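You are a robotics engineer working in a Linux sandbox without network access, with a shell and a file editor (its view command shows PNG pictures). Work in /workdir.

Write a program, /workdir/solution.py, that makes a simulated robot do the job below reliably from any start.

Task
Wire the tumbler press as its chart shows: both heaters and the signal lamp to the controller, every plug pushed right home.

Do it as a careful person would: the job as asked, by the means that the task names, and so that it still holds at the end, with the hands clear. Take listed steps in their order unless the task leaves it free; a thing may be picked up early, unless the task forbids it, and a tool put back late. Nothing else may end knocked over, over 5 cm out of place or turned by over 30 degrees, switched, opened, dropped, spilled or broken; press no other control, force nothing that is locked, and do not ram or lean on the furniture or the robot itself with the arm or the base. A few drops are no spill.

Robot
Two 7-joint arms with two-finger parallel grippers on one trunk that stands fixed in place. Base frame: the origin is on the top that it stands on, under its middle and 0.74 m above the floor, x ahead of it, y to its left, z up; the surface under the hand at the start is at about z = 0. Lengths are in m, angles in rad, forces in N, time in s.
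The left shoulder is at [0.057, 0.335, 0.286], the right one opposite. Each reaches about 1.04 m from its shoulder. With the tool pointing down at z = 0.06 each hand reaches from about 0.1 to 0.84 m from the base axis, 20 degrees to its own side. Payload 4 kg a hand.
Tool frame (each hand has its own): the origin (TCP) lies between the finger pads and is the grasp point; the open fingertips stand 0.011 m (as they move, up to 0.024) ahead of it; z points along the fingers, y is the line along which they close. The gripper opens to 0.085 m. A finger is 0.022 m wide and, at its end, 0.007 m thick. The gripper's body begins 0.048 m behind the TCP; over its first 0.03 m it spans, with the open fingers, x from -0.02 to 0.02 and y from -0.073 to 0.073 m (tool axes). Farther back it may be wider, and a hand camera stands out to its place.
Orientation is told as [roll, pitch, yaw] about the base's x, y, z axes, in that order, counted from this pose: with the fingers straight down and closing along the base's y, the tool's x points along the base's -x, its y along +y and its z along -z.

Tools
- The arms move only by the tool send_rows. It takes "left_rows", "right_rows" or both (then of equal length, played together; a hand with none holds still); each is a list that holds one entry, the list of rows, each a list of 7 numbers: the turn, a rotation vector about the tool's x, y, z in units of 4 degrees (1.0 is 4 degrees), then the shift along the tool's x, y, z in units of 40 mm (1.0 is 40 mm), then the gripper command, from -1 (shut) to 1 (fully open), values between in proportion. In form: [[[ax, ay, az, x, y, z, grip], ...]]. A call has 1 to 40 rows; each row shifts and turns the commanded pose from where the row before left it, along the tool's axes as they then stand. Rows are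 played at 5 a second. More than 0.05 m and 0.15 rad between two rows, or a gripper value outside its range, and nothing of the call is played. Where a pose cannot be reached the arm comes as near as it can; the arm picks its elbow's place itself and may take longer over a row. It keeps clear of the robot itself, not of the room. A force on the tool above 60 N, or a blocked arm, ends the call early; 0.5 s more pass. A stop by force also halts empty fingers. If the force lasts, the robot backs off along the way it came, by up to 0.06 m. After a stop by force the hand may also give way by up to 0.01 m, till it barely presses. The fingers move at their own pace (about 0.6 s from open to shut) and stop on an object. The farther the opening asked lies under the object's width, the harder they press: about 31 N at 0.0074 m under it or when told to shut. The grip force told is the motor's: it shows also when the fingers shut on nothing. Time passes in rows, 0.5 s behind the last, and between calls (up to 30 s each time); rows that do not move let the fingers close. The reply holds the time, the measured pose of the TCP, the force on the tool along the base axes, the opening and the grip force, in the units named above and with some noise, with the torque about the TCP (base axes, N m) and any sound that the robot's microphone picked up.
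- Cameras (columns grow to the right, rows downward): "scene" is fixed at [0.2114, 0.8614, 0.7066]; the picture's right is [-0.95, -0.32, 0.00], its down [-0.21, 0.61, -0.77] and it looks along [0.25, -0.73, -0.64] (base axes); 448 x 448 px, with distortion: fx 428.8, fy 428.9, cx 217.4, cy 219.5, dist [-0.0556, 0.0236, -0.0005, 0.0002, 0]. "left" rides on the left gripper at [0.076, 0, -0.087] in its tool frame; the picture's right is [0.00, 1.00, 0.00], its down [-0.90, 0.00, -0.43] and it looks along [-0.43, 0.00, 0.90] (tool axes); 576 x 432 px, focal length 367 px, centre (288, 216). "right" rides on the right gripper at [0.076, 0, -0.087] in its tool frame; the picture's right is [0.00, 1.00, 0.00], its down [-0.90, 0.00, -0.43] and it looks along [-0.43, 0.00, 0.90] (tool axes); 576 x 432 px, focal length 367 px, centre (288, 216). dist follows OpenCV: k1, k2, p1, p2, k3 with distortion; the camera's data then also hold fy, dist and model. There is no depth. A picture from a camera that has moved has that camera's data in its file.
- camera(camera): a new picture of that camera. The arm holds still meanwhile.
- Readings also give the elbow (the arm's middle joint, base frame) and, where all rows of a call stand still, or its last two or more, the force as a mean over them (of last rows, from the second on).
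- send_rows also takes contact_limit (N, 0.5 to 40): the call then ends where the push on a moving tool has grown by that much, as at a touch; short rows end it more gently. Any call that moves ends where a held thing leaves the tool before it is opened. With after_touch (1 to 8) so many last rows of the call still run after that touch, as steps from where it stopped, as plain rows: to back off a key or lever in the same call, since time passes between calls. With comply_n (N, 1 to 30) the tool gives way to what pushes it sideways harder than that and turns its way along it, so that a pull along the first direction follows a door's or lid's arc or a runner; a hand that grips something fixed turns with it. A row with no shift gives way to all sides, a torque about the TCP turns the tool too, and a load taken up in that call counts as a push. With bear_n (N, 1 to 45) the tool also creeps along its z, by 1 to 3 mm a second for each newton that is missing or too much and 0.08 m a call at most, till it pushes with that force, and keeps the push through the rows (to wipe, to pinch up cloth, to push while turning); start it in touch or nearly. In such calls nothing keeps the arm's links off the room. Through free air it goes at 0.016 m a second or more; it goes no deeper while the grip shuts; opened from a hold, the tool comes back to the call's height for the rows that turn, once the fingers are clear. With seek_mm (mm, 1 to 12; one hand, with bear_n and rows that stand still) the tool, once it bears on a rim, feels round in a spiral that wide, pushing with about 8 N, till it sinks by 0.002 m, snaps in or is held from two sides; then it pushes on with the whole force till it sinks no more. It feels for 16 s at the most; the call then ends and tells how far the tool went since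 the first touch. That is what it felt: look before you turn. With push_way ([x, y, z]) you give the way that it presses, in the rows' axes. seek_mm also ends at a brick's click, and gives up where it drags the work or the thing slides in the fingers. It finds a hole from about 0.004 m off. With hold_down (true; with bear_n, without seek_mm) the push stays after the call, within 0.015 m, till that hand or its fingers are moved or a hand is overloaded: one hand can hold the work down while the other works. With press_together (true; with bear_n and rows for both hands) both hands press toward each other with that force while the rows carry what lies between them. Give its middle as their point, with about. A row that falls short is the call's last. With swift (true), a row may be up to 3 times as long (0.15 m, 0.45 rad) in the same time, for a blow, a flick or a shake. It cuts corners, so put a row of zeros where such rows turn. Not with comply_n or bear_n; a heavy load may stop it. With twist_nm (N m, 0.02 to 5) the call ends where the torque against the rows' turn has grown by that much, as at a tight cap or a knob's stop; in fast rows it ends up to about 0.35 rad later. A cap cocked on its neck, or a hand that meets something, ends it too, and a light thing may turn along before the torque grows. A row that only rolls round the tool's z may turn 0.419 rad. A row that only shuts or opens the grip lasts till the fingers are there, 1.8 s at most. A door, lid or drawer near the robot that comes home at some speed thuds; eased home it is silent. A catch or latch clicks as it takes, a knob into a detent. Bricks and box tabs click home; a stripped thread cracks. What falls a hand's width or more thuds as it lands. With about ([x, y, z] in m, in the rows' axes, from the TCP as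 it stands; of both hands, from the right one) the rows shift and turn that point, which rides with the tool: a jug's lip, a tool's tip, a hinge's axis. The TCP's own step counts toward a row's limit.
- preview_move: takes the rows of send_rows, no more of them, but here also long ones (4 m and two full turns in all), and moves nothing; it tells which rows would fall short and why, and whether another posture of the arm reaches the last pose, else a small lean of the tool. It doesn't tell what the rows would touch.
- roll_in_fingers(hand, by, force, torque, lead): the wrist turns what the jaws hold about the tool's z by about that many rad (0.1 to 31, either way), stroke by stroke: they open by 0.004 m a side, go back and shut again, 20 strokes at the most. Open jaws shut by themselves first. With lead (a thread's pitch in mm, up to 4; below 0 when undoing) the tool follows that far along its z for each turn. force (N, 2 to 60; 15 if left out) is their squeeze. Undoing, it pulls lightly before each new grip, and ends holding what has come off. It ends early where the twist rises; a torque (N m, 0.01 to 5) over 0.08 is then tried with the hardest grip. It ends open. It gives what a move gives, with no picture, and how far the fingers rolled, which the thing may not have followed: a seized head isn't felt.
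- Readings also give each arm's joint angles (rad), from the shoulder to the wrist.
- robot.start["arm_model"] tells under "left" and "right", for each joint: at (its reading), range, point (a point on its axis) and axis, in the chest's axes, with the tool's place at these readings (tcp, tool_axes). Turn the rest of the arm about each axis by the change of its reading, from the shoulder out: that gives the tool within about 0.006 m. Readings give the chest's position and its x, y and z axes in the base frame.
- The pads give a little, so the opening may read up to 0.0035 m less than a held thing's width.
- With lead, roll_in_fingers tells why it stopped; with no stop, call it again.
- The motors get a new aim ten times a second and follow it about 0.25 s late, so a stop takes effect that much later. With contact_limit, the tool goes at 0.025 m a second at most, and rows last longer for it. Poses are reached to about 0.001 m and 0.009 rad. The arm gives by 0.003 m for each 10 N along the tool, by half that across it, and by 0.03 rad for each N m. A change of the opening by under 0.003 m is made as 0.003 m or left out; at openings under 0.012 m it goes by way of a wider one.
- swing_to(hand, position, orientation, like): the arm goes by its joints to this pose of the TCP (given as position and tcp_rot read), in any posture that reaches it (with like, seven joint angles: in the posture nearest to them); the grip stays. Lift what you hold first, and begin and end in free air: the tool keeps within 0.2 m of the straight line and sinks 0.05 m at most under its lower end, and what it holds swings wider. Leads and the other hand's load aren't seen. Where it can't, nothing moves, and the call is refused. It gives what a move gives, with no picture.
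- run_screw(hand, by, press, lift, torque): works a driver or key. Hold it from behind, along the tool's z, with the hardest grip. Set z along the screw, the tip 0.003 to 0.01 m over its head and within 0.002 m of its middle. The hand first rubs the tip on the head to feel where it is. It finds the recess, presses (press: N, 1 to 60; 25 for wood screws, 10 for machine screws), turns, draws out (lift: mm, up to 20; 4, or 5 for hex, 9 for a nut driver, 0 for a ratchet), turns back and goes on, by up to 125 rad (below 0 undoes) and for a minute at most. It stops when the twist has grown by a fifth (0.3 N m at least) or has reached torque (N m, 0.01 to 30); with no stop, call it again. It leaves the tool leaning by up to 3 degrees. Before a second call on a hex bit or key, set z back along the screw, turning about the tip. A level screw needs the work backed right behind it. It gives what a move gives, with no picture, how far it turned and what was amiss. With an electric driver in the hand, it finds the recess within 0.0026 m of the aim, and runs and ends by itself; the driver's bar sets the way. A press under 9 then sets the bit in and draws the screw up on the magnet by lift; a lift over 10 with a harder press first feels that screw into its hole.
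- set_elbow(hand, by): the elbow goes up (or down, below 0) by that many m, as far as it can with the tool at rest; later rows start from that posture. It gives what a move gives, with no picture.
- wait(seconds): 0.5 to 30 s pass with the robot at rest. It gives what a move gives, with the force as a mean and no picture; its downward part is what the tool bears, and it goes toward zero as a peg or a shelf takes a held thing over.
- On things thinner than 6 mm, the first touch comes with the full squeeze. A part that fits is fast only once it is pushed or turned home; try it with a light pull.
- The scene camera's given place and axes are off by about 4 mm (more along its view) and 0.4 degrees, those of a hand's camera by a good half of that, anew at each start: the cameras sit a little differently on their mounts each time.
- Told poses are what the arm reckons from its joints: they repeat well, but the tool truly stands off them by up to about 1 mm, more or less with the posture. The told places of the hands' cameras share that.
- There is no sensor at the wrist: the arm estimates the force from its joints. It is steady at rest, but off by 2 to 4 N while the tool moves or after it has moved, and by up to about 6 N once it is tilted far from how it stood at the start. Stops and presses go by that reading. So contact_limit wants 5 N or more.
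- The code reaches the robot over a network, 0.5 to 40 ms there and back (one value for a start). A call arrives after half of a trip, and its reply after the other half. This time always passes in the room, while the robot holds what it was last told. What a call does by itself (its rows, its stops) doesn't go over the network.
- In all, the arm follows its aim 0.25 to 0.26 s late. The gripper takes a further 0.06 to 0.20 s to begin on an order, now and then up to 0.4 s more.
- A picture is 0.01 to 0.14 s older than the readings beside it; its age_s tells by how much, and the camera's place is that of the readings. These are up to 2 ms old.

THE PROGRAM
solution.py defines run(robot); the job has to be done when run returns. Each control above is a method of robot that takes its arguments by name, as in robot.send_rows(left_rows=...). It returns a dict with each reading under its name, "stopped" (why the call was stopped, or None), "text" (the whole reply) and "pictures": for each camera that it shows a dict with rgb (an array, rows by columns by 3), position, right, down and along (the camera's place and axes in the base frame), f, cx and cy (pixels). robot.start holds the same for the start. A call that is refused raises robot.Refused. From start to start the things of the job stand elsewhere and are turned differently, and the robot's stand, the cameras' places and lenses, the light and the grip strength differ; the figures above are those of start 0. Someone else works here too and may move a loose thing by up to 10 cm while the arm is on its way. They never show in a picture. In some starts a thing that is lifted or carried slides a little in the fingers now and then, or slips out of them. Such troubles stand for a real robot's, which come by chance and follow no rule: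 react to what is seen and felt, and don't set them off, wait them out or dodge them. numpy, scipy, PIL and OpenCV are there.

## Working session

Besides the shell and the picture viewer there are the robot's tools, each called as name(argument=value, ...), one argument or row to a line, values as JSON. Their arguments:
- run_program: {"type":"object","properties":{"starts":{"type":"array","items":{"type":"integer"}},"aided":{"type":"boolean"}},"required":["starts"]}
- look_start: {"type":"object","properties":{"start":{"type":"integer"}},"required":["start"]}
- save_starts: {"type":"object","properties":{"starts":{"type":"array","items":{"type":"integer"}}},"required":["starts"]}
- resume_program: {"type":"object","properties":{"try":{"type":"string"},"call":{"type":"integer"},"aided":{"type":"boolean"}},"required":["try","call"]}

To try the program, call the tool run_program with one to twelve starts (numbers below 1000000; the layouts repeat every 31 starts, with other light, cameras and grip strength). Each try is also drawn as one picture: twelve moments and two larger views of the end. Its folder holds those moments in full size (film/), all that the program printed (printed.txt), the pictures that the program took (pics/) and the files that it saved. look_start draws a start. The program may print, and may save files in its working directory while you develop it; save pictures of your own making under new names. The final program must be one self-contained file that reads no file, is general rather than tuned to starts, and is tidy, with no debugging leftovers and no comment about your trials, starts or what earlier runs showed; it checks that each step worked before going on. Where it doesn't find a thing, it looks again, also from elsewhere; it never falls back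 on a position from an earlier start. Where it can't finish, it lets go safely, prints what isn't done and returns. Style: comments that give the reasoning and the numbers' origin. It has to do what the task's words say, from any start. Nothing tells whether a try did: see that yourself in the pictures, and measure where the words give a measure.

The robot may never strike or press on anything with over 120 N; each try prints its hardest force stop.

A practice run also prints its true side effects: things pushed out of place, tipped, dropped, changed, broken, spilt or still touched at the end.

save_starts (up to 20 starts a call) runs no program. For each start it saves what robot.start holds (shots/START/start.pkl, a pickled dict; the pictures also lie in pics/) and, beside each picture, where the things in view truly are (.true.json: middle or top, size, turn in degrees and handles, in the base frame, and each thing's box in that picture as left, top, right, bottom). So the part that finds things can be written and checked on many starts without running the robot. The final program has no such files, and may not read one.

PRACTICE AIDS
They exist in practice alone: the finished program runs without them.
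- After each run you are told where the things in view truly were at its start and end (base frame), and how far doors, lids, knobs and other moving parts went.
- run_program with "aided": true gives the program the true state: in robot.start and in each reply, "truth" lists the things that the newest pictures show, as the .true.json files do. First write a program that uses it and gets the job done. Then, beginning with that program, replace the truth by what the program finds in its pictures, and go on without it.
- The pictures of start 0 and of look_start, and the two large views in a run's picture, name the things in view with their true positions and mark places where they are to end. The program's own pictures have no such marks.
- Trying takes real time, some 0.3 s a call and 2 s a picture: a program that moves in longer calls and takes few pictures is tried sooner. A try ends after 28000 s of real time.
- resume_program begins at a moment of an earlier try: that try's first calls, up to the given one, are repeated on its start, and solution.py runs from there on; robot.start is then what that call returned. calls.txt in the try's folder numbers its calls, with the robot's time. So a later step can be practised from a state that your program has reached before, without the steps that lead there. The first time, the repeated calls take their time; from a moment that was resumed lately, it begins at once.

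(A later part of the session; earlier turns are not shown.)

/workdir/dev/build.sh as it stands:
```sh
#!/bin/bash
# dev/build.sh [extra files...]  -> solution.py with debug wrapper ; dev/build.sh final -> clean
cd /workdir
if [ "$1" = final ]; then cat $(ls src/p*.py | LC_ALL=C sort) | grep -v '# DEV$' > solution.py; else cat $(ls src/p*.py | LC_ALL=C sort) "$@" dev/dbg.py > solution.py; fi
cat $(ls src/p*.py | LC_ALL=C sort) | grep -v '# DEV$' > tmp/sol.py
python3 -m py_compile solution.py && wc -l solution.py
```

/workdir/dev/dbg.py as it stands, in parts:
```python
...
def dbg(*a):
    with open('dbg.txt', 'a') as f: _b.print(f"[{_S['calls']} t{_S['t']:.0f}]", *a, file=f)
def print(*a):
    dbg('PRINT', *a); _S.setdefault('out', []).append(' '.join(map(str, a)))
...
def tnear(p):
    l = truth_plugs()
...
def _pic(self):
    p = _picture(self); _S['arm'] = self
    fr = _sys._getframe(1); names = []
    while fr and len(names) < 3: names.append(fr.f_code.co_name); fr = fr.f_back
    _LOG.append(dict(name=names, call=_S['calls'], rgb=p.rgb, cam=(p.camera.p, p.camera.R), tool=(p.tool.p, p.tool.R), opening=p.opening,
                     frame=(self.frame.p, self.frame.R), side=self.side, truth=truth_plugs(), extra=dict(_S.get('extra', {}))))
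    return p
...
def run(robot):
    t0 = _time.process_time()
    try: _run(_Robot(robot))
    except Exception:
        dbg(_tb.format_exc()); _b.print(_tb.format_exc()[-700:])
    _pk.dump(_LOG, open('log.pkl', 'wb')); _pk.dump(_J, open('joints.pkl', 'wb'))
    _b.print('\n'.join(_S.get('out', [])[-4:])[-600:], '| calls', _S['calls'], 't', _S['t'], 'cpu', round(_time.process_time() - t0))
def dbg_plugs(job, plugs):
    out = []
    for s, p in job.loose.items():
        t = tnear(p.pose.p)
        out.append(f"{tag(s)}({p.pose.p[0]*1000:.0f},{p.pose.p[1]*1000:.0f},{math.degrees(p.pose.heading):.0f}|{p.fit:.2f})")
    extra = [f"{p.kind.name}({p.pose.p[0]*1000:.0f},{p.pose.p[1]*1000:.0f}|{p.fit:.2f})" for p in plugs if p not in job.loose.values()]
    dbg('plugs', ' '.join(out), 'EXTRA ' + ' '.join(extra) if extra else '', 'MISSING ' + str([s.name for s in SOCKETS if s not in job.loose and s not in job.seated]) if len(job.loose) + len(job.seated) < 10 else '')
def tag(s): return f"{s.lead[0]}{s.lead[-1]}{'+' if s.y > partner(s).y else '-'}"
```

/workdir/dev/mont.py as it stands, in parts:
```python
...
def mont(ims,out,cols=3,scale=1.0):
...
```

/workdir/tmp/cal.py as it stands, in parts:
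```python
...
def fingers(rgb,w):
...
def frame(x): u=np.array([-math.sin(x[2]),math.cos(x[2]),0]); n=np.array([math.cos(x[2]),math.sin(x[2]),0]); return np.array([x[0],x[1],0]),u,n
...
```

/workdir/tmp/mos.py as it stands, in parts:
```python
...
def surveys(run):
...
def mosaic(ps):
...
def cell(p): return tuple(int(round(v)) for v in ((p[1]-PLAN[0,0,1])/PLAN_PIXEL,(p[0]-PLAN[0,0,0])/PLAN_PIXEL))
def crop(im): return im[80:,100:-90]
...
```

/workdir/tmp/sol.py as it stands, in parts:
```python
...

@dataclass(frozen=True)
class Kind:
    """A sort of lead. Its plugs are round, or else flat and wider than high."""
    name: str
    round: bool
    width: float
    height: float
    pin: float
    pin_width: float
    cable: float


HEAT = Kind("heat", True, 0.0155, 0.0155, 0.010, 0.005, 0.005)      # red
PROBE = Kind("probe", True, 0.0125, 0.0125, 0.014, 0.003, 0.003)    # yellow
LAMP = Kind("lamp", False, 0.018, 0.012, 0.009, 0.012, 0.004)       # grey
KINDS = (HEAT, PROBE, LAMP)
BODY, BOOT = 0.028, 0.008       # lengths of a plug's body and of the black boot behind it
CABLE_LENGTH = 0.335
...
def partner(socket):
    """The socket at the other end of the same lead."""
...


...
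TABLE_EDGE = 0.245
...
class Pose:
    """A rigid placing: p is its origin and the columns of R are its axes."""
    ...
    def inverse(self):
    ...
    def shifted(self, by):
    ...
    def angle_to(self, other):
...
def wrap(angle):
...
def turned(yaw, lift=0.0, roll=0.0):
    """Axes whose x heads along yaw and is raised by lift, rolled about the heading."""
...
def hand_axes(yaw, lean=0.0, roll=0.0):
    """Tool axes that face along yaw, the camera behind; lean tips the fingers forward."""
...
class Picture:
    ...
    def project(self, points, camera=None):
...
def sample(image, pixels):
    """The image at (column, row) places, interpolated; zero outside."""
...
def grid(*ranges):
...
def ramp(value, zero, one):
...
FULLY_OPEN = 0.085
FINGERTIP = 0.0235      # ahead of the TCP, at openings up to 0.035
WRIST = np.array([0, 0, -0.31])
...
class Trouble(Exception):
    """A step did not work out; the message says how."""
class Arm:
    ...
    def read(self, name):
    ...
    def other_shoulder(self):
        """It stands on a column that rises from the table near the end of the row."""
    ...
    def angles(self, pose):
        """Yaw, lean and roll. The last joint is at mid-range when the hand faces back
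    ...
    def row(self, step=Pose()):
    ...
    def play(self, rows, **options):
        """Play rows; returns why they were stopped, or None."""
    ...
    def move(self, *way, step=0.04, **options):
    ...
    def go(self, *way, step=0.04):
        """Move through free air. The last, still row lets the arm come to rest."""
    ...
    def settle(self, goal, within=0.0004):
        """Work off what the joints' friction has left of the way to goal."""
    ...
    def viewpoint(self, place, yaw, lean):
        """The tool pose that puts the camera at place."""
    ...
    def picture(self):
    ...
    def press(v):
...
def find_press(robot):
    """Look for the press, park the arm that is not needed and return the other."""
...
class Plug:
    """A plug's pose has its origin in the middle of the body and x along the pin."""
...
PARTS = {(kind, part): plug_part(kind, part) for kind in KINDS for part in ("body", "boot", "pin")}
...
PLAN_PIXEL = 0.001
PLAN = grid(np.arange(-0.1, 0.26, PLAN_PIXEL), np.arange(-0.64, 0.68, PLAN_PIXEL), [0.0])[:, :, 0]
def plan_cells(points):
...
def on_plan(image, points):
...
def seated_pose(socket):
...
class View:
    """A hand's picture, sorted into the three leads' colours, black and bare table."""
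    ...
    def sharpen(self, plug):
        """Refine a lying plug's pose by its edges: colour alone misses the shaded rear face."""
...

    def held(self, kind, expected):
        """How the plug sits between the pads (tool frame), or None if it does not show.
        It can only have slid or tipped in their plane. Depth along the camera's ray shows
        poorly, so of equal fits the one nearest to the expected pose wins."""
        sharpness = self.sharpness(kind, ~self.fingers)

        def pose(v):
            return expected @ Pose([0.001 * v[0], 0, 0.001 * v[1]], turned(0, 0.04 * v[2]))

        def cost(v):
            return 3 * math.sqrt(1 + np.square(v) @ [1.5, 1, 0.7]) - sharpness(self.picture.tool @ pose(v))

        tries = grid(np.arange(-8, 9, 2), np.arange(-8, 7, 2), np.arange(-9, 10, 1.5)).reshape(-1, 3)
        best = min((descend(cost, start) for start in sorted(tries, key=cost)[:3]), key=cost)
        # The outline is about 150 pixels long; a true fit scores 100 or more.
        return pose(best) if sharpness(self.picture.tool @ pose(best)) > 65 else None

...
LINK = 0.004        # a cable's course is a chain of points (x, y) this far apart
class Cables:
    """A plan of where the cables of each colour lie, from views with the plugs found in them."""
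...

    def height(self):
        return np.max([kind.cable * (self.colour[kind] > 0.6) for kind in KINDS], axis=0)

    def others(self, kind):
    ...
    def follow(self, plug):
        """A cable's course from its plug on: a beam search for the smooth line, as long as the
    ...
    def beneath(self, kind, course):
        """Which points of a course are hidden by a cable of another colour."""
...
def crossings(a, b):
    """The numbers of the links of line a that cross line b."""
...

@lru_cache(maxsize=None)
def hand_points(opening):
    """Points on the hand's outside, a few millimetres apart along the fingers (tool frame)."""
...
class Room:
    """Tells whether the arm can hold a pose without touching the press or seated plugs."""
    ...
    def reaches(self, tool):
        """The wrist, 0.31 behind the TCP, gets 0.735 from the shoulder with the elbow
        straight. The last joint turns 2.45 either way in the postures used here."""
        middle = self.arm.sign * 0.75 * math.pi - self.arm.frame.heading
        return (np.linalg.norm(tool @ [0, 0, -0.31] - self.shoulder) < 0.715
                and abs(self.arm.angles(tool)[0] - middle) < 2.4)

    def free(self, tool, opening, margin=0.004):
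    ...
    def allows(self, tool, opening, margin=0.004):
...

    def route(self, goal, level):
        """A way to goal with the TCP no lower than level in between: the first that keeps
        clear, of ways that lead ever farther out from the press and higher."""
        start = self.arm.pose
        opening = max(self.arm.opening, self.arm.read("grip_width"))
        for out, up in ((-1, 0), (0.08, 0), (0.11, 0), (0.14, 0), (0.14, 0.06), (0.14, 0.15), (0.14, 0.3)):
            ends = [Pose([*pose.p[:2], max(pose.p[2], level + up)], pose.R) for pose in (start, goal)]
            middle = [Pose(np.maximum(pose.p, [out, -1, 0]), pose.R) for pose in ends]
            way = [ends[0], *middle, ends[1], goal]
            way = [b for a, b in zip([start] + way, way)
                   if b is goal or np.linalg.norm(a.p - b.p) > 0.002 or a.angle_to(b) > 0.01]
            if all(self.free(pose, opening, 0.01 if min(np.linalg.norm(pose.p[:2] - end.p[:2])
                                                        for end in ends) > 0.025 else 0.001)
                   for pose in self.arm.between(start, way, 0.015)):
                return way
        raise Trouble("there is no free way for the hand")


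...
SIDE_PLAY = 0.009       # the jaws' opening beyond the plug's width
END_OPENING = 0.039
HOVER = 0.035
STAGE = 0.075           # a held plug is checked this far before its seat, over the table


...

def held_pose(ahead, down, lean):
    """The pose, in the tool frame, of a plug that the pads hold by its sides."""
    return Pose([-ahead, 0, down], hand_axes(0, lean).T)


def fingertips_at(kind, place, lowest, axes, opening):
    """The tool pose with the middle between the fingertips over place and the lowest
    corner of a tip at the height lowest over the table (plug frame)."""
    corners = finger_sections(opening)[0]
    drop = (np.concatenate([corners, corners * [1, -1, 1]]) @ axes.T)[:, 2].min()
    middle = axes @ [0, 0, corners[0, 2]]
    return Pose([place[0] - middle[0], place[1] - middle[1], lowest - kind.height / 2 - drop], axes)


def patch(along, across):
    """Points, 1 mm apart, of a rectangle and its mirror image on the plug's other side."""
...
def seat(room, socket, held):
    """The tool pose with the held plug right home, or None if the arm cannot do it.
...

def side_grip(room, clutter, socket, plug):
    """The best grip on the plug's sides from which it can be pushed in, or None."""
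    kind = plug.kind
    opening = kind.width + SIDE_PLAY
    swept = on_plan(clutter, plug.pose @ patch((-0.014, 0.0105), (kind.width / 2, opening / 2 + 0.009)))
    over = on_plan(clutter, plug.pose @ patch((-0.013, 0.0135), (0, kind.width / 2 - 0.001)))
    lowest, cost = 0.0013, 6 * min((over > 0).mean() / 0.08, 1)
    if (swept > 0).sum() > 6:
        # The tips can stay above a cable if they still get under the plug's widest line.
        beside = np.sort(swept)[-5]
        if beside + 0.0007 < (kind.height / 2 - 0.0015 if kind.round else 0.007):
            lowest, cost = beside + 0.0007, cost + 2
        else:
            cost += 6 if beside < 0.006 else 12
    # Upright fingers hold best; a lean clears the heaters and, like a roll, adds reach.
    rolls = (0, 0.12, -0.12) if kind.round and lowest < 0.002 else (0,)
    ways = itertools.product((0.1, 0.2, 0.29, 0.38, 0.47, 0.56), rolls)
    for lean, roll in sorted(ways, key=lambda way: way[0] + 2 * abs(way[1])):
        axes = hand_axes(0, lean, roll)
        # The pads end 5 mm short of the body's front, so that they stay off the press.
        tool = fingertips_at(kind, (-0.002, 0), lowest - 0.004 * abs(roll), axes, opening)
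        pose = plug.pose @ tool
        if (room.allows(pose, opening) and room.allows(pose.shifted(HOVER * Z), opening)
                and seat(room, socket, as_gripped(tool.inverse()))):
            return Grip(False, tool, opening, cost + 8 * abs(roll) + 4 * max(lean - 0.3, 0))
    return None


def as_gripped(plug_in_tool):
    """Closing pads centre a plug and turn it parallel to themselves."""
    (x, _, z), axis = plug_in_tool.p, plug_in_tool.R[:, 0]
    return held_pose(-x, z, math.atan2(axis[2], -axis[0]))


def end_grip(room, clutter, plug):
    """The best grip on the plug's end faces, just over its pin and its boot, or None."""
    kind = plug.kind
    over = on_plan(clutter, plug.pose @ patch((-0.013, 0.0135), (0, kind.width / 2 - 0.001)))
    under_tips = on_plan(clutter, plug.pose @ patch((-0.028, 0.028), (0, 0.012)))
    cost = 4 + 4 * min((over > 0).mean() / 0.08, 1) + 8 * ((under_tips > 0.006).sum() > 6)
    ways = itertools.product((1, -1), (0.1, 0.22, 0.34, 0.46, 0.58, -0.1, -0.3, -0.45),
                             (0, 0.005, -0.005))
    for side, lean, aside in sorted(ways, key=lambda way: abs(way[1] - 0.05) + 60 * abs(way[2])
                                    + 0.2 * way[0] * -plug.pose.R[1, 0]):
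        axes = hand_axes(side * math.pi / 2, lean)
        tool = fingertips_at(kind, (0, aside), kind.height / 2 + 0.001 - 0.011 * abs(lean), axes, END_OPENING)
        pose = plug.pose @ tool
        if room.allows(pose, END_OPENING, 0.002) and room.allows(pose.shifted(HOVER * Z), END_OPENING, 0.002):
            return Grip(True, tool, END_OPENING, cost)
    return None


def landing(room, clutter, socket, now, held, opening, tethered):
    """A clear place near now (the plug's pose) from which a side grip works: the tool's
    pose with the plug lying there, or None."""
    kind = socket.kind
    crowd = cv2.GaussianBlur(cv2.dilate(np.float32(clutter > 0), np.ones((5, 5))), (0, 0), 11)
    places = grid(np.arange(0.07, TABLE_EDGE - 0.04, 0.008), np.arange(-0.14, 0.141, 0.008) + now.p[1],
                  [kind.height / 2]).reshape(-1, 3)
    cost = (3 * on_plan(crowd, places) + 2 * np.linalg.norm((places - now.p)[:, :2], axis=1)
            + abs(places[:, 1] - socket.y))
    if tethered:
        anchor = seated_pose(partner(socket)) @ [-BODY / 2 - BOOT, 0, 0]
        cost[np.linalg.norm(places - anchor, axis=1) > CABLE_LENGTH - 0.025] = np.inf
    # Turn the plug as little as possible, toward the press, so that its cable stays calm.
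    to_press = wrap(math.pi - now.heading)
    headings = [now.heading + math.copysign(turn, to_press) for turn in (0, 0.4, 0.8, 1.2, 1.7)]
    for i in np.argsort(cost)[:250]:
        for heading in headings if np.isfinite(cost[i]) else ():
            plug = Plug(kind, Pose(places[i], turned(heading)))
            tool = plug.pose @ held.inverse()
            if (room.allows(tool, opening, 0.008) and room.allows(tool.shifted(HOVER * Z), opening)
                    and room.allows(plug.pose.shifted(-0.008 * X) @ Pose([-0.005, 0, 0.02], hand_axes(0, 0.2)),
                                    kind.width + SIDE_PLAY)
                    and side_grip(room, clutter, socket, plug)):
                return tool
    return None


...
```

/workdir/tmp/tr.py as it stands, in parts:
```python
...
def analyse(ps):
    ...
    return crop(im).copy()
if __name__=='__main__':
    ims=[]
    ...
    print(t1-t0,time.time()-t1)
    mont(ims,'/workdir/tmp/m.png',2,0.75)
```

```bash
cd /workdir && python3 - <<'E'
s=open('src/p4_cables.py').read()
s=s.replace('''    def height(self):
        return np.max([kind.cable * (self.colour[kind] > 0.6) for kind in KINDS], axis=0)
''','''    def take_over(self, newer, place):
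        """Use a newer plan round a place, as far as it shows the table there."""
        told = ~newer.unseen & (np.linalg.norm((PLAN - place)[..., :2], axis=-1) < 0.04)
        for kind in KINDS:
            self.colour[kind][told] = newer.colour[kind][told]
''')
open('src/p4_cables.py','w').write(s)

s=open('src/p5_plan.py').read()
s=s.replace('''        straight. The last joint turns 2.45 either way in the postures used here."""
        middle = self.arm.sign * 0.75 * math.pi - self.arm.frame.heading
        return (np.linalg.norm(tool @ [0, 0, -0.31] - self.shoulder) < 0.715
                and abs(self.arm.angles(tool)[0] - middle) < 2.4)
''','''        straight. The last joint is at zero when the hand faces the shoulder; it turns
        3.05 either way, of which the elbow's posture may use up some."""
        x, y, z = tool @ WRIST - self.shoulder
        return math.hypot(x, y, z) < 0.715 and abs(self.arm.angles(tool)[0] - math.pi - math.atan2(y, x)) < 2.5
''')
s=s.replace('''        for out, up in ((-1, 0), (0.08, 0), (0.11, 0), (0.14, 0), (0.14, 0.06), (0.14, 0.15), (0.14, 0.3)):
            ends = [Pose([*pose.p[:2], max(pose.p[2], level + up)], pose.R) for pose in (start, goal)]
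            middle = [Pose(np.maximum(pose.p, [out, -1, 0]), pose.R) for pose in ends]
''','''        for up, out, inward in itertools.product((0, 0.06, 0.15, 0.3), (-1, 0.08, 0.11, 0.14), (0, 0.06)):
            ends = [Pose([*pose.p[:2], max(pose.p[2], level + up)], pose.R) for pose in (start, goal)]
            middle = [Pose(np.maximum(pose.p, [out, -1, 0]) - inward * np.sign(pose.p[1]) * Y, pose.R)
                      for pose in ends]
''')
s=s.replace("ways that lead ever farther out from the press and higher","ways that lead ever farther from the press and the column, and higher")
a=s.index("@dataclass\nclass Grip:"); b=s.index("def held_pose")
s=s[:a]+'''@dataclass
class Grip:
    """A way to take hold. A plug is pushed in held deep by its "sides". One that lies
    too near the press or among cables for that is first moved to a clear place: by the
    very "tips" of the fingers, by its "ends", or dragged by its "cable".

    tool is the hand's pose in the plug's frame; for a drag, in the press frame. Costs
    are a rough count of risk: 0 for a sound grip in the open, over 10 for a desperate one.
    """
    by: str
    tool: Pose
    opening: float
    cost: float
    pull: np.ndarray = None


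'''+s[b:]
s=s.replace("def fingertips_at(kind, place, lowest, axes, opening):","def fingertips_at(place, lowest, axes, opening):")
s=s.replace("corner of a tip at the height lowest over the table (plug frame).","corner of a tip at the height lowest.")
s=s.replace("lowest - kind.height / 2 - drop], axes)","lowest - drop], axes)")
a=s.index("def side_grip"); b=s.index("def as_gripped")
s=s[:a]+'''def covering(clutter, plug):
    """The cost of what lies across a plug's body: it would be pinched along with it."""
    over = on_plan(clutter, plug.pose @ patch((-0.013, 0.0135), (0, plug.kind.width / 2 - 0.001)))
    return 12 * ramp((over > 0).mean(), 0.03, 0.08)


def side_grip(room, clutter, socket, plug):
    """The best grip on the plug's sides from which it can be pushed in, or None."""
    kind = plug.kind
    opening = kind.width + SIDE_PLAY
    swept = on_plan(clutter, plug.pose @ patch((-0.014, 0.0105), (kind.width / 2, opening / 2 + 0.009)))
    by, lowest, cost = "sides", 0.0013, covering(clutter, plug)
    if (swept > 0).sum() > 6:
        # The tips can stay above a cable if they still get under the plug's widest line.
        beside = np.sort(swept)[-5]
        if beside + 0.0007 < (kind.height / 2 - 0.0015 if kind.round else 0.007):
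            by, lowest, cost = "tips", beside + 0.0007, cost + 3
        else:
            cost += 9 if beside < 0.006 else 14
    # Upright fingers hold best; a lean clears the heaters and, like a roll, adds reach.
    rolls = (0, 0.12, -0.12) if kind.round and by == "sides" else (0,)
    ways = itertools.product((0.1, 0.2, 0.29, 0.38, 0.47, 0.56), rolls)
    for lean, roll in sorted(ways, key=lambda way: way[0] + 2 * abs(way[1])):
        # The pads end 5 mm short of the body's front, so that they stay off the press.
        tool = fingertips_at((-0.002, 0), lowest - 0.004 * abs(roll) - kind.height / 2,
                             hand_axes(0, lean, roll), opening)
        if room.admits(plug.pose @ tool, opening) and seat(room, socket, as_gripped(tool.inverse())):
            return Grip(by, tool, opening, cost + 8 * abs(roll) + 4 * max(lean - 0.3, 0))
    return None


'''+s[b:]
a=s.index("def end_grip"); b=s.index("def landing")
s=s[:a]+'''def end_grip(room, clutter, plug):
    """The best grip on the plug's end faces, just over its pin and its boot, or None."""
    under_tips = on_plan(clutter, plug.pose @ patch((-0.028, 0.028), (0, 0.012)))
    cost = 4 + covering(clutter, plug) + 8 * ((under_tips > 0.006).sum() > 6)
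    ways = itertools.product((1, -1), (0.1, 0.22, 0.34, 0.46, 0.58, -0.1, -0.3, -0.45),
                             (0, 0.005, -0.005))
    for side, lean, aside in sorted(ways, key=lambda way: abs(way[1] - 0.05) + 60 * abs(way[2])
                                    + 0.2 * way[0] * -plug.pose.R[1, 0]):
        tool = fingertips_at((0, aside), 0.001 - 0.011 * abs(lean),
                             hand_axes(side * math.pi / 2, lean), END_OPENING)
        if room.admits(plug.pose @ tool, END_OPENING, 0.002):
            return Grip("ends", tool, END_OPENING, cost)
    return None


def crowding(clutter):
    """In plan, from 0 where a plug would lie clear to about 1 among other things."""
    return 2 * cv2.GaussianBlur(cv2.dilate(np.float32(clutter > 0), np.ones((5, 5))), (0, 0), 11)


def astray(socket, y):
    """How far y lies over among the other group's leads.

    The spans of heater A's two leads overlap, and so do those of the other three. Within a
    group, leads may be hooked round each other and still reach; across the groups they cannot.
    """
    return (y - DIVIDE) * np.sign(DIVIDE - socket.y)


def anchor(socket):
    """Where the cable of a seated plug begins to bend, in plan."""
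    return np.array([BODY + BOOT + 0.015, socket.y])


def cable_drag(room, clutter, socket, course, caught, tethered):
    """The best way to pinch the cable and drag the plug to a clear place, or None.
    The pinch is beyond link number caught, so that the plug slides out from under there."""
    crowd = crowding(clutter)
    headings = np.arange(20) * math.pi / 10
    lengths = np.arange(1, 25)[:, None] * 0.01
    pulls = lengths[..., None] * np.column_stack([np.cos(headings), np.sin(headings)])
    body = course[0] + (course[0] - course[1]) * (BOOT + BODY / 2) / LINK
    options = []
    for link in range(max(4, caught + 6), len(course) - (28 if tethered else 4), 2):
        along = course[link + 2] - course[link - 2]
        spot = Pose([*course[link], 0], turned(math.atan2(along[1], along[0])))
        if (on_plan(clutter, spot @ patch((-0.013, 0.013), (0, PINCH_OPENING / 2 + 0.01))) > 0).sum() > 4:
            continue
        # Each piece of a dragged cable follows the one before it.
        chain = np.vstack([course[link::-3], body])
        gaps = np.linalg.norm(np.diff(chain, axis=0), axis=1)
        chain, places = np.repeat(chain[:, None], len(headings), 1), []
        ends = course[link] + pulls
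        for end in ends:
            chain[0] = end
            for i, gap in enumerate(gaps):
                trail = chain[i + 1] - chain[i]
                chain[i + 1] = chain[i] + trail * np.minimum(gap / np.linalg.norm(trail, axis=1), 1)[:, None]
            places.append(chain[-1].copy())
        places = np.array(places)
        x, y = places[..., 0], places[..., 1]
        moved = np.linalg.norm(places - body, axis=-1)
        cost = (4 + 6 * on_plan(crowd, places) + 100 * np.maximum(abs(x - 0.135) - 0.06, 0)
                + 150 * np.maximum(0.035 + (caught > 0) * (caught * LINK + 0.03) - moved, 0)
                + 50 * np.maximum(astray(socket, y) + 0.03, 0) + 3 * abs(y - socket.y)
                + 5 * lengths + 5 * link * LINK + 0.6 * np.cumsum(on_plan(crowd, ends), axis=0))
        cost[ends[..., 0] > TABLE_EDGE - 0.025] = np.inf
        if tethered:
            cost[np.linalg.norm(ends - anchor(partner(socket)), axis=-1)
                 > CABLE_LENGTH - link * LINK - 0.035] = np.inf
        options += [(cost.flat[i], spot, np.r_[pulls.reshape(-1, 2)[i], 0]) for i in np.argsort(cost, None)[:12]]
    for cost, spot, pull in sorted(options, key=lambda option: option[0]):
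        for lean, turn in itertools.product((0, 0.15, -0.15), (math.pi, 0)) if cost < 25 else ():
            tool = spot @ fingertips_at((0, 0), 0, hand_axes(turn, lean), PINCH_OPENING)
            if all(room.admits(tool.shifted(t * pull), PINCH_OPENING) for t in (0, 1, 0.33, 0.67)):
                return Grip("cable", tool, PINCH_OPENING, cost, pull)
    return None


def bow(socket, far_end):
    """How a cable will lie once its plug is seated: straight out, then round to its far end."""
    t = np.linspace(0, 1, 50)[:, None]
    for depth in np.arange(0.14, 0.3, 0.01):
        line = (1 - t) ** 3 * [BODY + BOOT, socket.y] + 3 * t * (1 - t) * [depth, socket.y] + t ** 3 * far_end
        if np.linalg.norm(np.diff(line, axis=0), axis=1).sum() > CABLE_LENGTH - 0.02:
            break
    return line


'''+s[b:]
s=s.replace('''    crowd = cv2.GaussianBlur(cv2.dilate(np.float32(clutter > 0), np.ones((5, 5))), (0, 0), 11)
    places''','''    places''')
s=s.replace('''    cost = (3 * on_plan(crowd, places) + 2 * np.linalg.norm((places - now.p)[:, :2], axis=1)
            + abs(places[:, 1] - socket.y))
    if tethered:
        anchor = seated_pose(partner(socket)) @ [-BODY / 2 - BOOT, 0, 0]
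        cost[np.linalg.norm(places - anchor, axis=1) > CABLE_LENGTH - 0.025] = np.inf
''','''    cost = (1.5 * on_plan(crowding(clutter), places) + 2 * np.linalg.norm((places - now.p)[:, :2], axis=1)
            + abs(places[:, 1] - socket.y) + 3 * np.maximum(astray(socket, places[:, 1]) + 0.02, 0))
    if tethered:
        cost[np.linalg.norm(places[:, :2] - anchor(partner(socket)), axis=1) > CABLE_LENGTH - 0.04] = np.inf
''')
s=s.replace('''            if (room.allows(tool, opening, 0.008) and room.allows(tool.shifted(HOVER * Z), opening)
                    and room.allows(plug.pose.shifted(-0.008 * X) @ Pose([-0.005, 0, 0.02], hand_axes(0, 0.2)),
                                    kind.width + SIDE_PLAY)
                    and side_grip(room, clutter, socket, plug)):
''','''            # It may come to rest a little nearer to the press than it is put.
            if room.admits(tool, opening, 0.008) and side_grip(room, clutter, socket, plug):
''')
s=s.replace("plug = Plug(kind, Pose(places[i], turned(heading)))\n            tool = plug.pose @ held.inverse()","plug = Plug(kind, Pose(places[i] - 0.008 * X, turned(heading)))\n            tool = plug.pose.shifted(0.008 * X) @ held.inverse()")
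s=s.replace('''    def route(self''','''    def admits(self, tool, opening, margin=0.004):
        """The hand can also come down on the pose from above."""
        return self.allows(tool, opening, margin) and self.allows(tool.shifted(HOVER * Z), opening, margin)

    def route(self''')
s=s.replace("HOVER = 0.035\nSTAGE = 0.075           # a held plug is checked this far before its seat, over the table\n","PINCH_OPENING = 0.017\nSTAGE = 0.085           # a held plug is checked this far before its seat, over the table\nDIVIDE = -0.024         # between the sockets of heater A's leads and all the others\n")
s=s.replace("@lru_cache(maxsize=None)\ndef hand_points","HOVER = 0.035       # the hand comes straight down on things from this height\n\n\n@lru_cache(maxsize=None)\ndef hand_points")
open('src/p5_plan.py','w').write(s)
E
cat > src/p6_job.py <<'E'


# ---------------------------------------------------------------------------
# What lies where, and what to do next
# ---------------------------------------------------------------------------

class Layout:
    """What is known of the plugs and cables. Each plug goes by the socket that it is for."""

    def __init__(self, arm):
        self.arm = arm
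        self.seated = set()
        self.loose = {}
        self.courses = {}
        self.cables = None
        self.tries = Counter()
        # Leads of one colour are alike, so a plug is known by where it was last. At first
        # each lead lies stretched out before its two sockets, its pins pointing outward.
        self.last_seen = {}
        for socket in SOCKETS:
            side = np.sign(socket.y - partner(socket).y)
            self.last_seen[socket] = Pose([0.12, socket.y + 0.1 * side, 0], turned(side * math.pi / 2))

    @property
    def room(self):
        return Room(self.arm, self.seated)

    def update(self, looks):
        """Take in a survey's views and the plugs found in each."""
        self.cables = Cables(looks)
        sightings = [(plug.fit - 0.6 * np.linalg.norm((plug.pose.p - view.picture.camera.p)[:2]), plug)
                     for view, plugs in looks for plug in plugs]
        courses = {}
        for _, plug in sorted(sightings, key=lambda sighting: -sighting[0]):
            if all(other.kind is not plug.kind or np.linalg.norm(other.pose.p - plug.pose.p) > 0.014
                   for other in courses):
                courses[plug] = self.cables.follow(plug)
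        self.last_seen.update({socket: seated_pose(socket) for socket in self.seated})
        self.loose = {}
        for kind in KINDS:
            sockets = [s for s in SOCKETS if s.kind is kind and s not in self.seated]
            found = [plug for plug in courses if plug.kind is kind]
            cost = np.reshape([self.mismatch(s, plug, courses[plug]) for s in sockets for plug in found],
                              (len(sockets), len(found)))
            for i, j in zip(*linear_sum_assignment(cost)):
                self.loose[sockets[i]] = found[j]
        self.last_seen.update({socket: plug.pose for socket, plug in self.loose.items()})
        self.courses = {socket: courses[plug] for socket, plug in self.loose.items()}
        for socket in self.seated:
            if partner(socket) not in self.loose:
                self.courses[socket] = self.cables.follow(Plug(socket.kind, seated_pose(socket)))
        # A plug that is seen nowhere can still be pulled into view by its cable.
        for socket in SOCKETS:
            if socket not in self.courses and partner(socket) in self.courses:
                self.courses[socket] = self.courses[partner(socket)][::-1]
        dbg_plugs(self, list(courses))  # DEV

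    def mismatch(self, socket, plug, course):
        """How unlike a plug is to the one for this socket, as a distance. Being turned right
        round weighs 0.3 m, a poor fit up to half that; its cable should lead to the partner."""
        last = self.last_seen[socket]
        return (np.linalg.norm(plug.pose.p - last.p) + 0.1 * abs(wrap(plug.pose.heading - last.heading))
                + 0.6 * max(0.7 - plug.fit, 0)
                + 0.7 * np.linalg.norm(course[-1] - self.last_seen[partner(socket)].p[:2]))

    def clutter(self, socket, links=15):
        """In plan, the height of all that lies about, but for this plug and its cable's first links."""
        cables = {kind: np.uint8(colour > 0.6) for kind, colour in self.cables.colour.items()}
        cv2.polylines(cables[socket.kind], [np.int32(plan_cells(self.courses[socket][:links]).round())],
                      False, 0, round(socket.kind.cable / PLAN_PIXEL) + 6)
        height = np.max([kind.cable * cables[kind] for kind in KINDS], axis=0)
        for other, plug in self.loose.items():
            for part in ("body", "boot", "pin") if other is not socket else ("body",):
                points = plug.pose @ PARTS[plug.kind, part]
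                area = cv2.fillConvexPoly(np.zeros_like(cables[plug.kind]),
                                          cv2.convexHull(np.int32(plan_cells(points).round())), 1) > 0
                if other is socket:
                    # A cable of its own colour does not show on the body, only where it arrives.
                    height[area & (cv2.dilate(cables[plug.kind], np.ones((11, 11))) > 0)] = plug.kind.cable
                else:
                    height[area] = points[:, 2].max()
        return height

    def lying_on(self, socket):
        """The other leads that lie on this plug's cable, each with the last link that it crosses.
        The cable's far end stays put when the plug is carried, so it does not count."""
        course, found = self.courses[socket][:60], {}
        hidden = self.cables.beneath(socket.kind, course)
        for other, theirs in self.courses.items():
            their_hidden = theirs[self.cables.beneath(other.kind, theirs)]
            for link in crossings(course, theirs) if other.lead != socket.lead else ():
                on_top = (not hidden[max(link - 2, 0):link + 4].any()
                          and (np.linalg.norm(their_hidden - course[link], axis=1) < 0.012).any())
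                if not on_top:
                    found[other] = max(link + 1, found.get(other, 0))
        return found

    def direct_grips(self, socket, room):
        clutter, plug = self.clutter(socket), self.loose[socket]
        return [grip for grip in (side_grip(room, clutter, socket, plug), end_grip(room, clutter, plug)) if grip]

    def harm(self, socket, within_reach):
        """What seating this plug would do to those still loose: its cable may fall on
        them or fence them in, and the plug itself may keep the hand from them."""
        line = bow(socket, self.courses[socket][-1])
        then = Room(self.arm, self.seated | {socket})
        harm = 0
        for other, plug in self.loose.items():
            if other.lead != socket.lead:
                harm += 5 * ramp(np.linalg.norm(line - plug.pose.p[:2], axis=1).min(), 0.045, 0.02)
                harm += 8 * (astray(socket, other.y) > 0 and len(crossings(line, self.courses[other])) > 0)
            if (other is not socket and other in within_reach
                    and np.linalg.norm(plug.pose.p - [0.02, socket.y, 0]) < 0.13):
                harm += 12 * (not self.direct_grips(other, then))
        return harm

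    def choose(self):
        """The socket to work on next and the way to take hold, or None if there is no way."""
        room = self.room
        direct = {socket: self.direct_grips(socket, room) for socket in self.loose}
        within_reach = {socket for socket, grips in direct.items() if grips}
        options = []
        for socket in (s for s in SOCKETS if s in self.courses and s not in self.seated):
            on_it = self.lying_on(socket)
            # Carried back over a lead that lies on its cable, a plug would hook the two together.
            caught = max((link for other, link in on_it.items() if astray(socket, other.y) > 0), default=0)
            grips = direct.get(socket, [])
            for grip in grips:
                grip.cost += (12 * (caught > 0) + any(other in self.loose for other in on_it)
                              + 2.5 * self.tries[socket, grip.by])
            sound = any(grip.by == "sides" and grip.cost < 4 for grip in grips)
            x, y = self.courses[socket][0]
            if sound:
                grips = [grip for grip in grips if grip.by == "sides"]
            if not sound or astray(socket, y) > 0:
                drag = cable_drag(room, self.clutter(socket, None), socket, self.courses[socket],
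                                  caught, partner(socket) in self.seated)
                if drag:
                    drag.cost += 2.5 * self.tries[socket, "cable"] + 6 * (socket not in self.loose)
                    grips.append(drag)
            for grip in grips:
                # Work from the press outward, and from the crowded middle toward the ends.
                cost = grip.cost + 12 * x + 8 * ramp(abs(y - 0.03), 0.05, 0.35)
                if grip.by == "sides":
                    cost += self.harm(socket, within_reach)
                if self.tries[socket, grip.by] < 5:
                    options.append((cost, socket, grip))
        dbg("options", " ".join(f"{tag(s)}{g.by[0].upper()}{g.cost:.0f}/{c:.1f}" for c, s, g in sorted(options, key=lambda o: o[0])))  # DEV
        return min(options, key=lambda option: option[0])[1:] if options else None
E
cat > src/p7_job.py <<'E'


# ---------------------------------------------------------------------------
# The job
# ---------------------------------------------------------------------------

TRAVEL_LEVEL = 0.11     # with the TCP this high, the fingertips pass over seated plugs
SNAG = 10               # a carried plug is let be at this force: the reading is off by up to 6 N


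class Job:
    """The steps that bring the plugs into their sockets."""

    def __init__(self, arm):
        self.arm = arm
        self.layout = Layout(arm)
        self.home = set()       # seated plugs that were heard to snap, or felt or seen to be home
        self.held = None        # the pose, in the tool frame, of the plug in the fingers

    def travel(self, goal):
        self.arm.go(*self.layout.room.route(goal, TRAVEL_LEVEL))

    def view(self):
        return View(self.arm.picture(), self.arm.other_shoulder, self.layout.seated)

    def survey(self):
        """Look over the table and the sockets. If a plug is missing, look again from farther out."""
        arm, layout = self.arm, self.layout
        arm.opening = FULLY_OPEN
        if arm.heard.pop("pop", 0):     # some plug has been pulled out
            self.home.clear()
        # The hand keeps 0.165 from the axis of the other arm's column.
        column = arm.other_shoulder[1]
        low, high = (max(-0.33, column + 0.165), 0.39) if column < 0 else (-0.33, min(0.39, column - 0.165))
        views = []
        for x, z, lean, count in ((0.11, 0.35, -0.3, 4), (0.21, 0.3, -0.05, 5)):
            for y in np.linspace(low, high, count)[::-1 if arm.pose.p[1] > 0.03 else 1]:
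                tool = arm.viewpoint((x, y, z), math.pi, lean)
                if layout.room.allows(tool, FULLY_OPEN, 0.02):
                    self.travel(tool)
                    views.append(arm.picture())
            self.check_sockets(views[:4])
            looks = [View(picture, arm.other_shoulder, layout.seated) for picture in views]
            layout.update([(view, [plug for kind in KINDS for plug in view.plugs(kind)]) for view in looks])
            if len(layout.loose) + len(layout.seated) == len(SOCKETS):
                break

    def check_sockets(self, pictures):
        """See whether the plugs that are not known to be home are so, or have fallen out.
        One that has not snapped stands 4 mm proud or more; the pictures tell that to 1 mm."""
        for socket in self.layout.seated - self.home:
            nearest = min(pictures, key=lambda picture: abs(picture.camera.p[1] - socket.y))
            gap = View(nearest, self.arm.other_shoulder).gap(socket)
            dbg("gap", _S["gaps"][-1])  # DEV
            if gap is None:
                self.layout.seated.remove(socket)
            elif gap < 0.0022:
                self.home.add(socket)

    # ----- moving plugs about

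    def come_down(self, tool):
        """Lower the hand onto a pose from just above; returns how much too high it stopped."""
        arm = self.arm
        arm.go(tool.shifted(0.022 * Z))
        arm.settle(tool.shifted(0.022 * Z), 0.0007)
        arm.move(tool, step=0.005, contact_limit=6)
        dbg("down", (arm.pose.p - tool.p) * 1000, arm.force)  # DEV
        return arm.pose.p[2] - tool.p[2]

    def pick_up(self, socket, grip):
        """Take the plug and lift it."""
        arm, layout = self.arm, self.layout
        expected = layout.loose[socket]
        covered = covering(layout.clutter(socket), expected)
        arm.opening = grip.opening
        self.travel((expected.pose @ grip.tool).shifted(HOVER * Z))
        # A last look from close by: it is sharper, and someone may have moved a lead.
        view = self.view()
        plugs = [plug for kind in KINDS for plug in view.plugs(kind)]
        same = [plug for plug in plugs if plug.kind is socket.kind and plug.pose.angle_to(expected.pose) < 0.35
                and np.linalg.norm(plug.pose.p - expected.pose.p) < 0.009]
        if not same:
            raise Trouble("the plug is not where it was seen")
        plug = layout.loose[socket] = view.sharpen(same[0])
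        layout.cables.take_over(Cables([(view, plugs + [plug])]), plug.pose.p)
        if covering(layout.clutter(socket), plug) > covered + 8:
            raise Trouble("a cable lies across the plug")
        tool = plug.pose @ grip.tool
        dbg("hover", plug.pose.p, round(math.degrees(plug.pose.heading)), round(plug.fit, 2), tnear(plug.pose.p), "angles", arm.angles(tool))  # DEV
        if not layout.room.free(tool, grip.opening, 0.0005):
            raise Trouble("there is no room for the hand")
        if self.come_down(tool) > (0.005 if grip.by == "ends" else 0.0035):
            raise Trouble("a finger has come down on something")
        width = arm.grip(0)
        dbg("width", width, arm.read("finger_force"))  # DEV
        if abs(width - (BODY if grip.by == "ends" else plug.kind.width)) > 0.0012:
            raise Trouble(f"the fingers closed to {width * 1000:.1f} mm")
        held = arm.pose.inverse() @ plug.pose
        self.held = held.shifted(-held.p[1] * Y) if grip.by == "ends" else as_gripped(held)
        _S["extra"] = dict(kind=plug.kind.name, held=(self.held.p, self.held.R), ends=grip.by == "ends")  # DEV

    def carry(self, goal, level=0):
        """Move with a plug in the fingers; stop if its cable snags, and check that it is still there."""
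        arm = self.arm
        width = arm.read("grip_width")
        stopped = arm.move(*self.layout.room.route(goal, level), step=0.02, contact_limit=SNAG)
        if stopped or arm.read("grip_width") < width - 0.003:
            raise Trouble(f"carrying ended early: {stopped or 'the plug has slipped out'}")

    def lay_down(self, socket, opening):
        """Put the held plug on the table in a clear place and let go of it."""
        arm, layout = self.arm, self.layout
        tool = landing(layout.room, layout.clutter(socket), socket, arm.pose @ self.held, self.held,
                       opening, partner(socket) in layout.seated)
        if tool is None:
            raise Trouble("there is no clear place for the plug")
        dbg("landing", (tool @ self.held).p, round(math.degrees((tool @ self.held).heading)))  # DEV
        self.carry(tool.shifted(0.01 * Z), level=tool.p[2] + 0.035)
        arm.move(tool.shifted(-0.001 * Z), step=0.004, contact_limit=5)
        self.release(socket, opening)

    def release(self, socket, opening):
        """Open the fingers and lift them clear."""
        if self.held:
            self.layout.last_seen[socket] = self.arm.pose @ self.held
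        self.arm.grip(opening)
        self.held = None
        self.arm.move(self.arm.pose.shifted(HOVER * Z), step=0.015)

    def drag(self, socket, grip):
        """Pinch the cable against the table, and pull so that the plug slides after it."""
        arm = self.arm
        arm.opening = grip.opening
        self.travel(grip.tool.shifted(HOVER * Z))
        if self.view().on_cable(socket.kind, grip.tool @ (FINGERTIP * Z)) < 0.5:
            raise Trouble("the cable is not where it was seen")
        if self.come_down(grip.tool.shifted(-0.003 * Z)) > 0.0055:
            raise Trouble("a finger has come down on something")
        width = arm.grip(0)
        dbg("pinch", grip.tool.p, grip.pull, width)  # DEV
        if width > socket.kind.cable + 0.002:
            raise Trouble(f"the fingers closed to {width * 1000:.1f} mm")
        lifted = arm.pose.shifted(0.007 * Z)
        stopped = arm.move(lifted, lifted.shifted(grip.pull), step=0.02, contact_limit=SNAG)
        self.layout.last_seen[socket] = self.layout.last_seen[socket].shifted(0.7 * (arm.pose.p - lifted.p))
        if stopped:
            raise Trouble(f"dragging ended early: {stopped}")
        self.release(socket, grip.opening)

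    # ----- plugging in

    def feel(self, distance, limit):
        """Go toward the press until the force has grown by limit; returns how far."""
        arm, start = self.arm, self.arm.pose
        arm.move(start.shifted(-distance * X), step=0.002, contact_limit=limit)
        dbg("feel", limit, "went", round((start.p[0] - arm.pose.p[0]) * 1000, 1), bool(arm.readings["stopped"]), ((arm.pose.p - start.p) * 1000)[1:].round(1))  # DEV
        return start.p[0] - arm.pose.p[0]

    def push(self, end):
        """Push straight toward the press till a snap is heard, the TCP as far as x = end at most.

        Under load the arm rides up and tips, which jams a pin. So the push grows in steps
        of about 4 N, each of which also brings the hand back onto its line; the line itself
        gives way to side forces beyond the 3 N that the reading may be off by. Plugs snap
        at 15 to 21 N.
        """
        arm = self.arm
        line, unloaded, aim = arm.pose, arm.force, arm.pose
        for _ in range(16):
            force = arm.force - unloaded
            if force[0] > (14 if arm.heard["snap"] else 28) or arm.pose.p[0] < end:
                break
            excess = np.sign(force) * np.maximum(abs(force) - 3, 0)
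            line = Pose([arm.pose.p[0] - 0.003, *(line.p + 0.0002 * excess)[1:]], line.R)
            step = arm.pose.inverse() @ line
            aim = aim @ step
            if arm.play([arm.row(step), arm.row()]):
                return
            _S.setdefault("push", []).append(f"{(arm.pose.p[0] - end) * 1000:.1f}:{arm.force[0]:.0f}" + "!" * ("snap" in arm.readings["text"]))  # DEV
        dbg("push", " ".join(_S.pop("push", [])), arm.force.round(1), (arm.pose.p[1:] * 1000).round(1))  # DEV
        # The aim has run ahead of the hand, which would spring on when it opens.
        arm.play([arm.row(aim.inverse() @ arm.pose), arm.row()])

    def look_in_hand(self, kind):
        held = self.view().held(kind, self.held)
        if held is None:
            raise Trouble("the plug does not show in the fingers")
        self.held = held
        dbg("staged", (self.arm.pose @ held @ [(kind.pin - BOOT) / 2, 0, 0]), tnear((self.arm.pose @ held).p))  # DEV

    def seat_held(self, socket):
        tool = seat(self.layout.room, socket, self.held)
        # A plug that sits less than 3 mm above the fingertips slips out under the push.
        if tool is None or self.held.p[2] > FINGERTIP - 0.003:
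            raise Trouble("the plug sits badly in the fingers")
        return tool

    def plug_in(self, socket):
        """Bring the held plug before its socket, find the hole and push it in."""
        arm, kind = self.arm, socket.kind
        tool = self.seat_held(socket)
        self.carry(tool.shifted(STAGE * X + 0.005 * Z), level=tool.p[2] + 0.022)
        # A socket takes a pin from 3 mm off. The plug's height in the fingers is least sure.
        for rise in (0, -0.003, 0.003):
            if rise:
                self.carry(arm.pose.shifted(STAGE * X))
            self.look_in_hand(kind)
            tool = self.seat_held(socket)
            before = tool.shifted([kind.pin + 0.004, 0, rise])
            self.carry(before)
            arm.settle(before)
            arm.heard["snap"] = 0
            # On the plate a harder push gets no farther; in the hole it gets on by millimetres.
            self.feel(0.014, 5)
            if self.feel(kind.pin + 0.008, 12) > 0.0018 or arm.heard["snap"]:
                break
        else:
            raise Trouble("the pin did not find its hole")
        self.push(tool.p[0] - 0.003)
        if arm.heard["snap"]:
            self.home.add(socket)
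        else:
            # The plug has slid in the fingers. It may be let go if it is far enough in to stay.
            self.look_in_hand(kind)
            if (arm.pose @ self.held @ [BODY / 2 + kind.pin, 0, 0])[0] > -0.003:
                raise Trouble("the pin did not go in")
        self.layout.seated.add(socket)
        self.release(socket, kind.width + SIDE_PLAY)

    def press_home(self, socket):
        """Push a plug that stands proud by its rear face, the fingertips astride its boot.
        Unlike a grip on its sides, this cannot slip."""
        arm, kind = self.arm, socket.kind
        room = Room(arm, self.layout.seated - {socket})
        for lean in (0.05, 0.1, 0.2, 0.29, 0.38):
            # The pads' front edges are on the rear face, down to 2.5 mm under its middle.
            axes = hand_axes(0, lean)
            edge = axes @ [-0.011, 0, FINGERTIP]
            tool = seat(room, socket, Pose([-BODY / 2, 0, -0.0025] - edge, axes).inverse())
            if tool:
                break
        else:
            raise Trouble("the arm cannot get behind the plug")
        behind = tool.shifted((kind.pin + 0.002) * X)
        arm.opening = 0.03
        self.travel(behind.shifted(HOVER * Z))
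        arm.move(behind, step=0.005, contact_limit=6)
        arm.settle(behind)
        arm.grip(0.009)
        arm.heard["snap"] = 0
        self.feel(kind.pin + 0.005, 8)
        self.push(tool.p[0] - 0.002)
        dbg("pressed to", (arm.pose.p - tool.p) * 1000)  # DEV
        if arm.heard["snap"] or abs(arm.pose.p[0] - tool.p[0]) < 0.0015:
            self.home.add(socket)
        self.release(socket, 0.03)

    # ----- the whole

    def let_go(self, socket, opening):
        """After trouble: lay down what the fingers hold, and get the hand up and clear."""
        arm = self.arm
        if self.held and arm.read("grip_width") > 0.006:
            try:
                if arm.pose.p[2] > 0.045 and arm.pose.p[0] < 0.06:      # out of the socket first
                    self.carry(arm.pose.shifted(0.025 * X))
                return self.lay_down(socket, opening)
            except Trouble as trouble:
                print(f"{socket.name}: {trouble}")
                arm.move(arm.pose.shifted(-(arm.pose @ self.held).p[2] * Z), step=0.005, contact_limit=6)
        self.release(socket, opening)

    def step(self):
        """Do the next thing; False if there is nothing more that can be done."""
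        layout = self.layout
        proud = [s for s in SOCKETS if s in layout.seated - self.home and layout.tries[s, "rear"] < 3]
        choice = (proud[0], Grip("rear", None, 0.03, 0)) if proud else layout.choose()
        if choice is None:
            return False
        socket, grip = choice
        dbg("=====", tag(socket), grip.by, round(grip.cost, 1))  # DEV
        layout.tries[socket, grip.by] += 1
        try:
            if grip.by == "rear":
                self.press_home(socket)
            elif grip.by == "cable":
                self.drag(socket, grip)
            else:
                self.pick_up(socket, grip)
                if grip.by == "sides":
                    self.plug_in(socket)
                else:
                    self.lay_down(socket, grip.opening)
        except Trouble as trouble:
            print(f"{socket.name}: {trouble}")
            self.let_go(socket, grip.opening)
        return True

    def work(self):
        for _ in range(45):
            if len(self.home) == len(SOCKETS):
                self.home.clear()       # the last survey is to show them all afresh
            self.survey()
            if not self.step():
                return


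def run(robot):
    job = Job(find_press(robot))
    job.work()
    missing = [socket.name for socket in SOCKETS if socket not in job.home]
    print("Not done: " + ", ".join(missing) if missing else "All ten plugs are home.")
E
python3 - <<'E'
s=open('/workdir/src/p3_see.py').read()
s=s.replace('''    def held(self''','''    def on_cable(self, kind, place):
        """How surely a cable of this kind lies within 4 mm of a place on the table."""
        near = grid(*[np.arange(-0.004, 0.0041, 0.001)] * 2, [0.003]) + [*place[:2], 0]
        return sample(self.colour[kind], self.picture.project(near)).max()

    def held(self''')
open('/workdir/src/p3_see.py','w').write(s)
s=open('/workdir/dev/dbg.py').read()
s=s.replace("def dbg_plugs(job, plugs):","def dbg_plugs(job, plugs):\n    _S['layout'] = job")
s=s.replace("extra=dict(_S.get('extra', {}))))","extra=dict(_S.get('extra', {})), seated=[s.name for s in _S['layout'].seated] if 'layout' in _S else []))")
s=s.replace("""    _b.print('\\n'.join(_S.get('out', [])[-4:])[-600:], '| calls'""","""    _b.print('\\n'.join(_S.get('out', [])[-1:])[-200:], '| calls'""")
open('/workdir/dev/dbg.py','w').write(s)
E
dev/build.sh; cd tmp; cat > ch.py <<'E'
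from tr import *
import sol
class FakeArm(Arm):
    def __init__(s,p):
        super().__init__(None,p.l['side'],{}); s.frame=Pose(*p.l['frame']); s._p=p.tool
    pose=property(lambda s:s._p)
def tag(s): return f"{s.lead[0]}{s.lead[-1]}{'+' if s.y > partner(s).y else '-'}"
def layout(ps,L=None):
    seated,looks,plugs,C=analyse(ps); L=L or Layout(FakeArm(ps[0])); L.seated=seated; L.update(looks); return L
if __name__=='__main__':
    src=open('/workdir/src/p6_job.py').read(); sol.dbg=print; sol.tag=tag; sol.dbg_plugs=lambda *a:0; exec(src,sol.__dict__); Layout=sol.Layout
    ims=[]
    for a in sys.argv[1:]:
        r,*n=a.split(':'); S=surveys(r)
        for i in map(int,n or [0]):
            L=layout(S[i]); t0=time.time(); print(a,end=' '); ch=L.choose(); 
            im=mosaic(S[i]); 
            if ch:
                s,g=ch; cv2.circle(im,cell(L.courses[s][0]),20,(0,255,0),2)
                if g.by=='cable': a0=g.tool@(FINGERTIP*Z); cv2.arrowedLine(im,cell(a0),cell(a0+g.pull),(255,0,0),2)
                if g.by=='sides': cv2.polylines(im,[np.int32(plan_cells(bow(s,L.courses[s][-1])))],False,(255,0,255),1)
            im=crop(im).copy(); cv2.putText(im,f"{r} {S[i][0].l['call']} {ch and g.by} {time.time()-t0:.1f}s",(3,270),0,0.7,(0,120,0),2); ims.append(im)
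    mont(ims,'/workdir/tmp/m.png',2,0.68)
E
python3 ch.py 018_start{1,2,6,7,9,10,12,13} 017_start5 015_start0:3:5:6 015_start11:0:1 | cut -c1-250
```

```text
1677 solution.py
018_start1 options pA-E4/13.1
018_start2 options hA-E4/12.9
018_start6 options 
018_start7 options 
018_start9 options hA-E4/12.2
018_start10 options pA-E4/14.2
018_start12 options hB-S2/2.7 hA+E4/6.3 hA+C5/7.3 pB-E5/8.6 hB+S2/10.0 pA+C9/11.0 hA-S0/13.2 lp-C7/13.8 pB-C12/15.9 pA+E17/19.0 lp+E17/19.9 lp-T16/22.9 lp-E17/23.9 pB+S1/26.3 pA-C17/26.9 pA-E17/27.0 lp+S13/36.1 pA+S13/41.0 pA-S13/44.0
018_start13 options pA-E5/13.5
017_start5 options hA-E4/12.1
015_start0:3:5:6 options hA-E4/13.9
015_start0:3:5:6 options hA-E4/13.9
015_start0:3:5:6 options hA-E4/13.9
015_start11:0:1 options pA+E4/5.8 hA+C5/6.3 pB-S0/6.4 pA+C6/8.0 lp-C5/8.2 hA-S2/8.8 pB+S0/9.7 hB+S0/10.6 hB-S0/10.8 hA+S0/18.4 lp+S0/18.8 lp-S0/38.2
015_start11:0:1 options pA+E4/5.8 pB-S0/6.5 hA+C5/6.6 pA+C6/8.0 lp-C5/8.2 lp+S0/13.8 pB+S0/14.8 hA-S2/16.8 hB+S0/18.2 hA+E17/18.4 hA+S13/31.4 lp-S0/33.1
```

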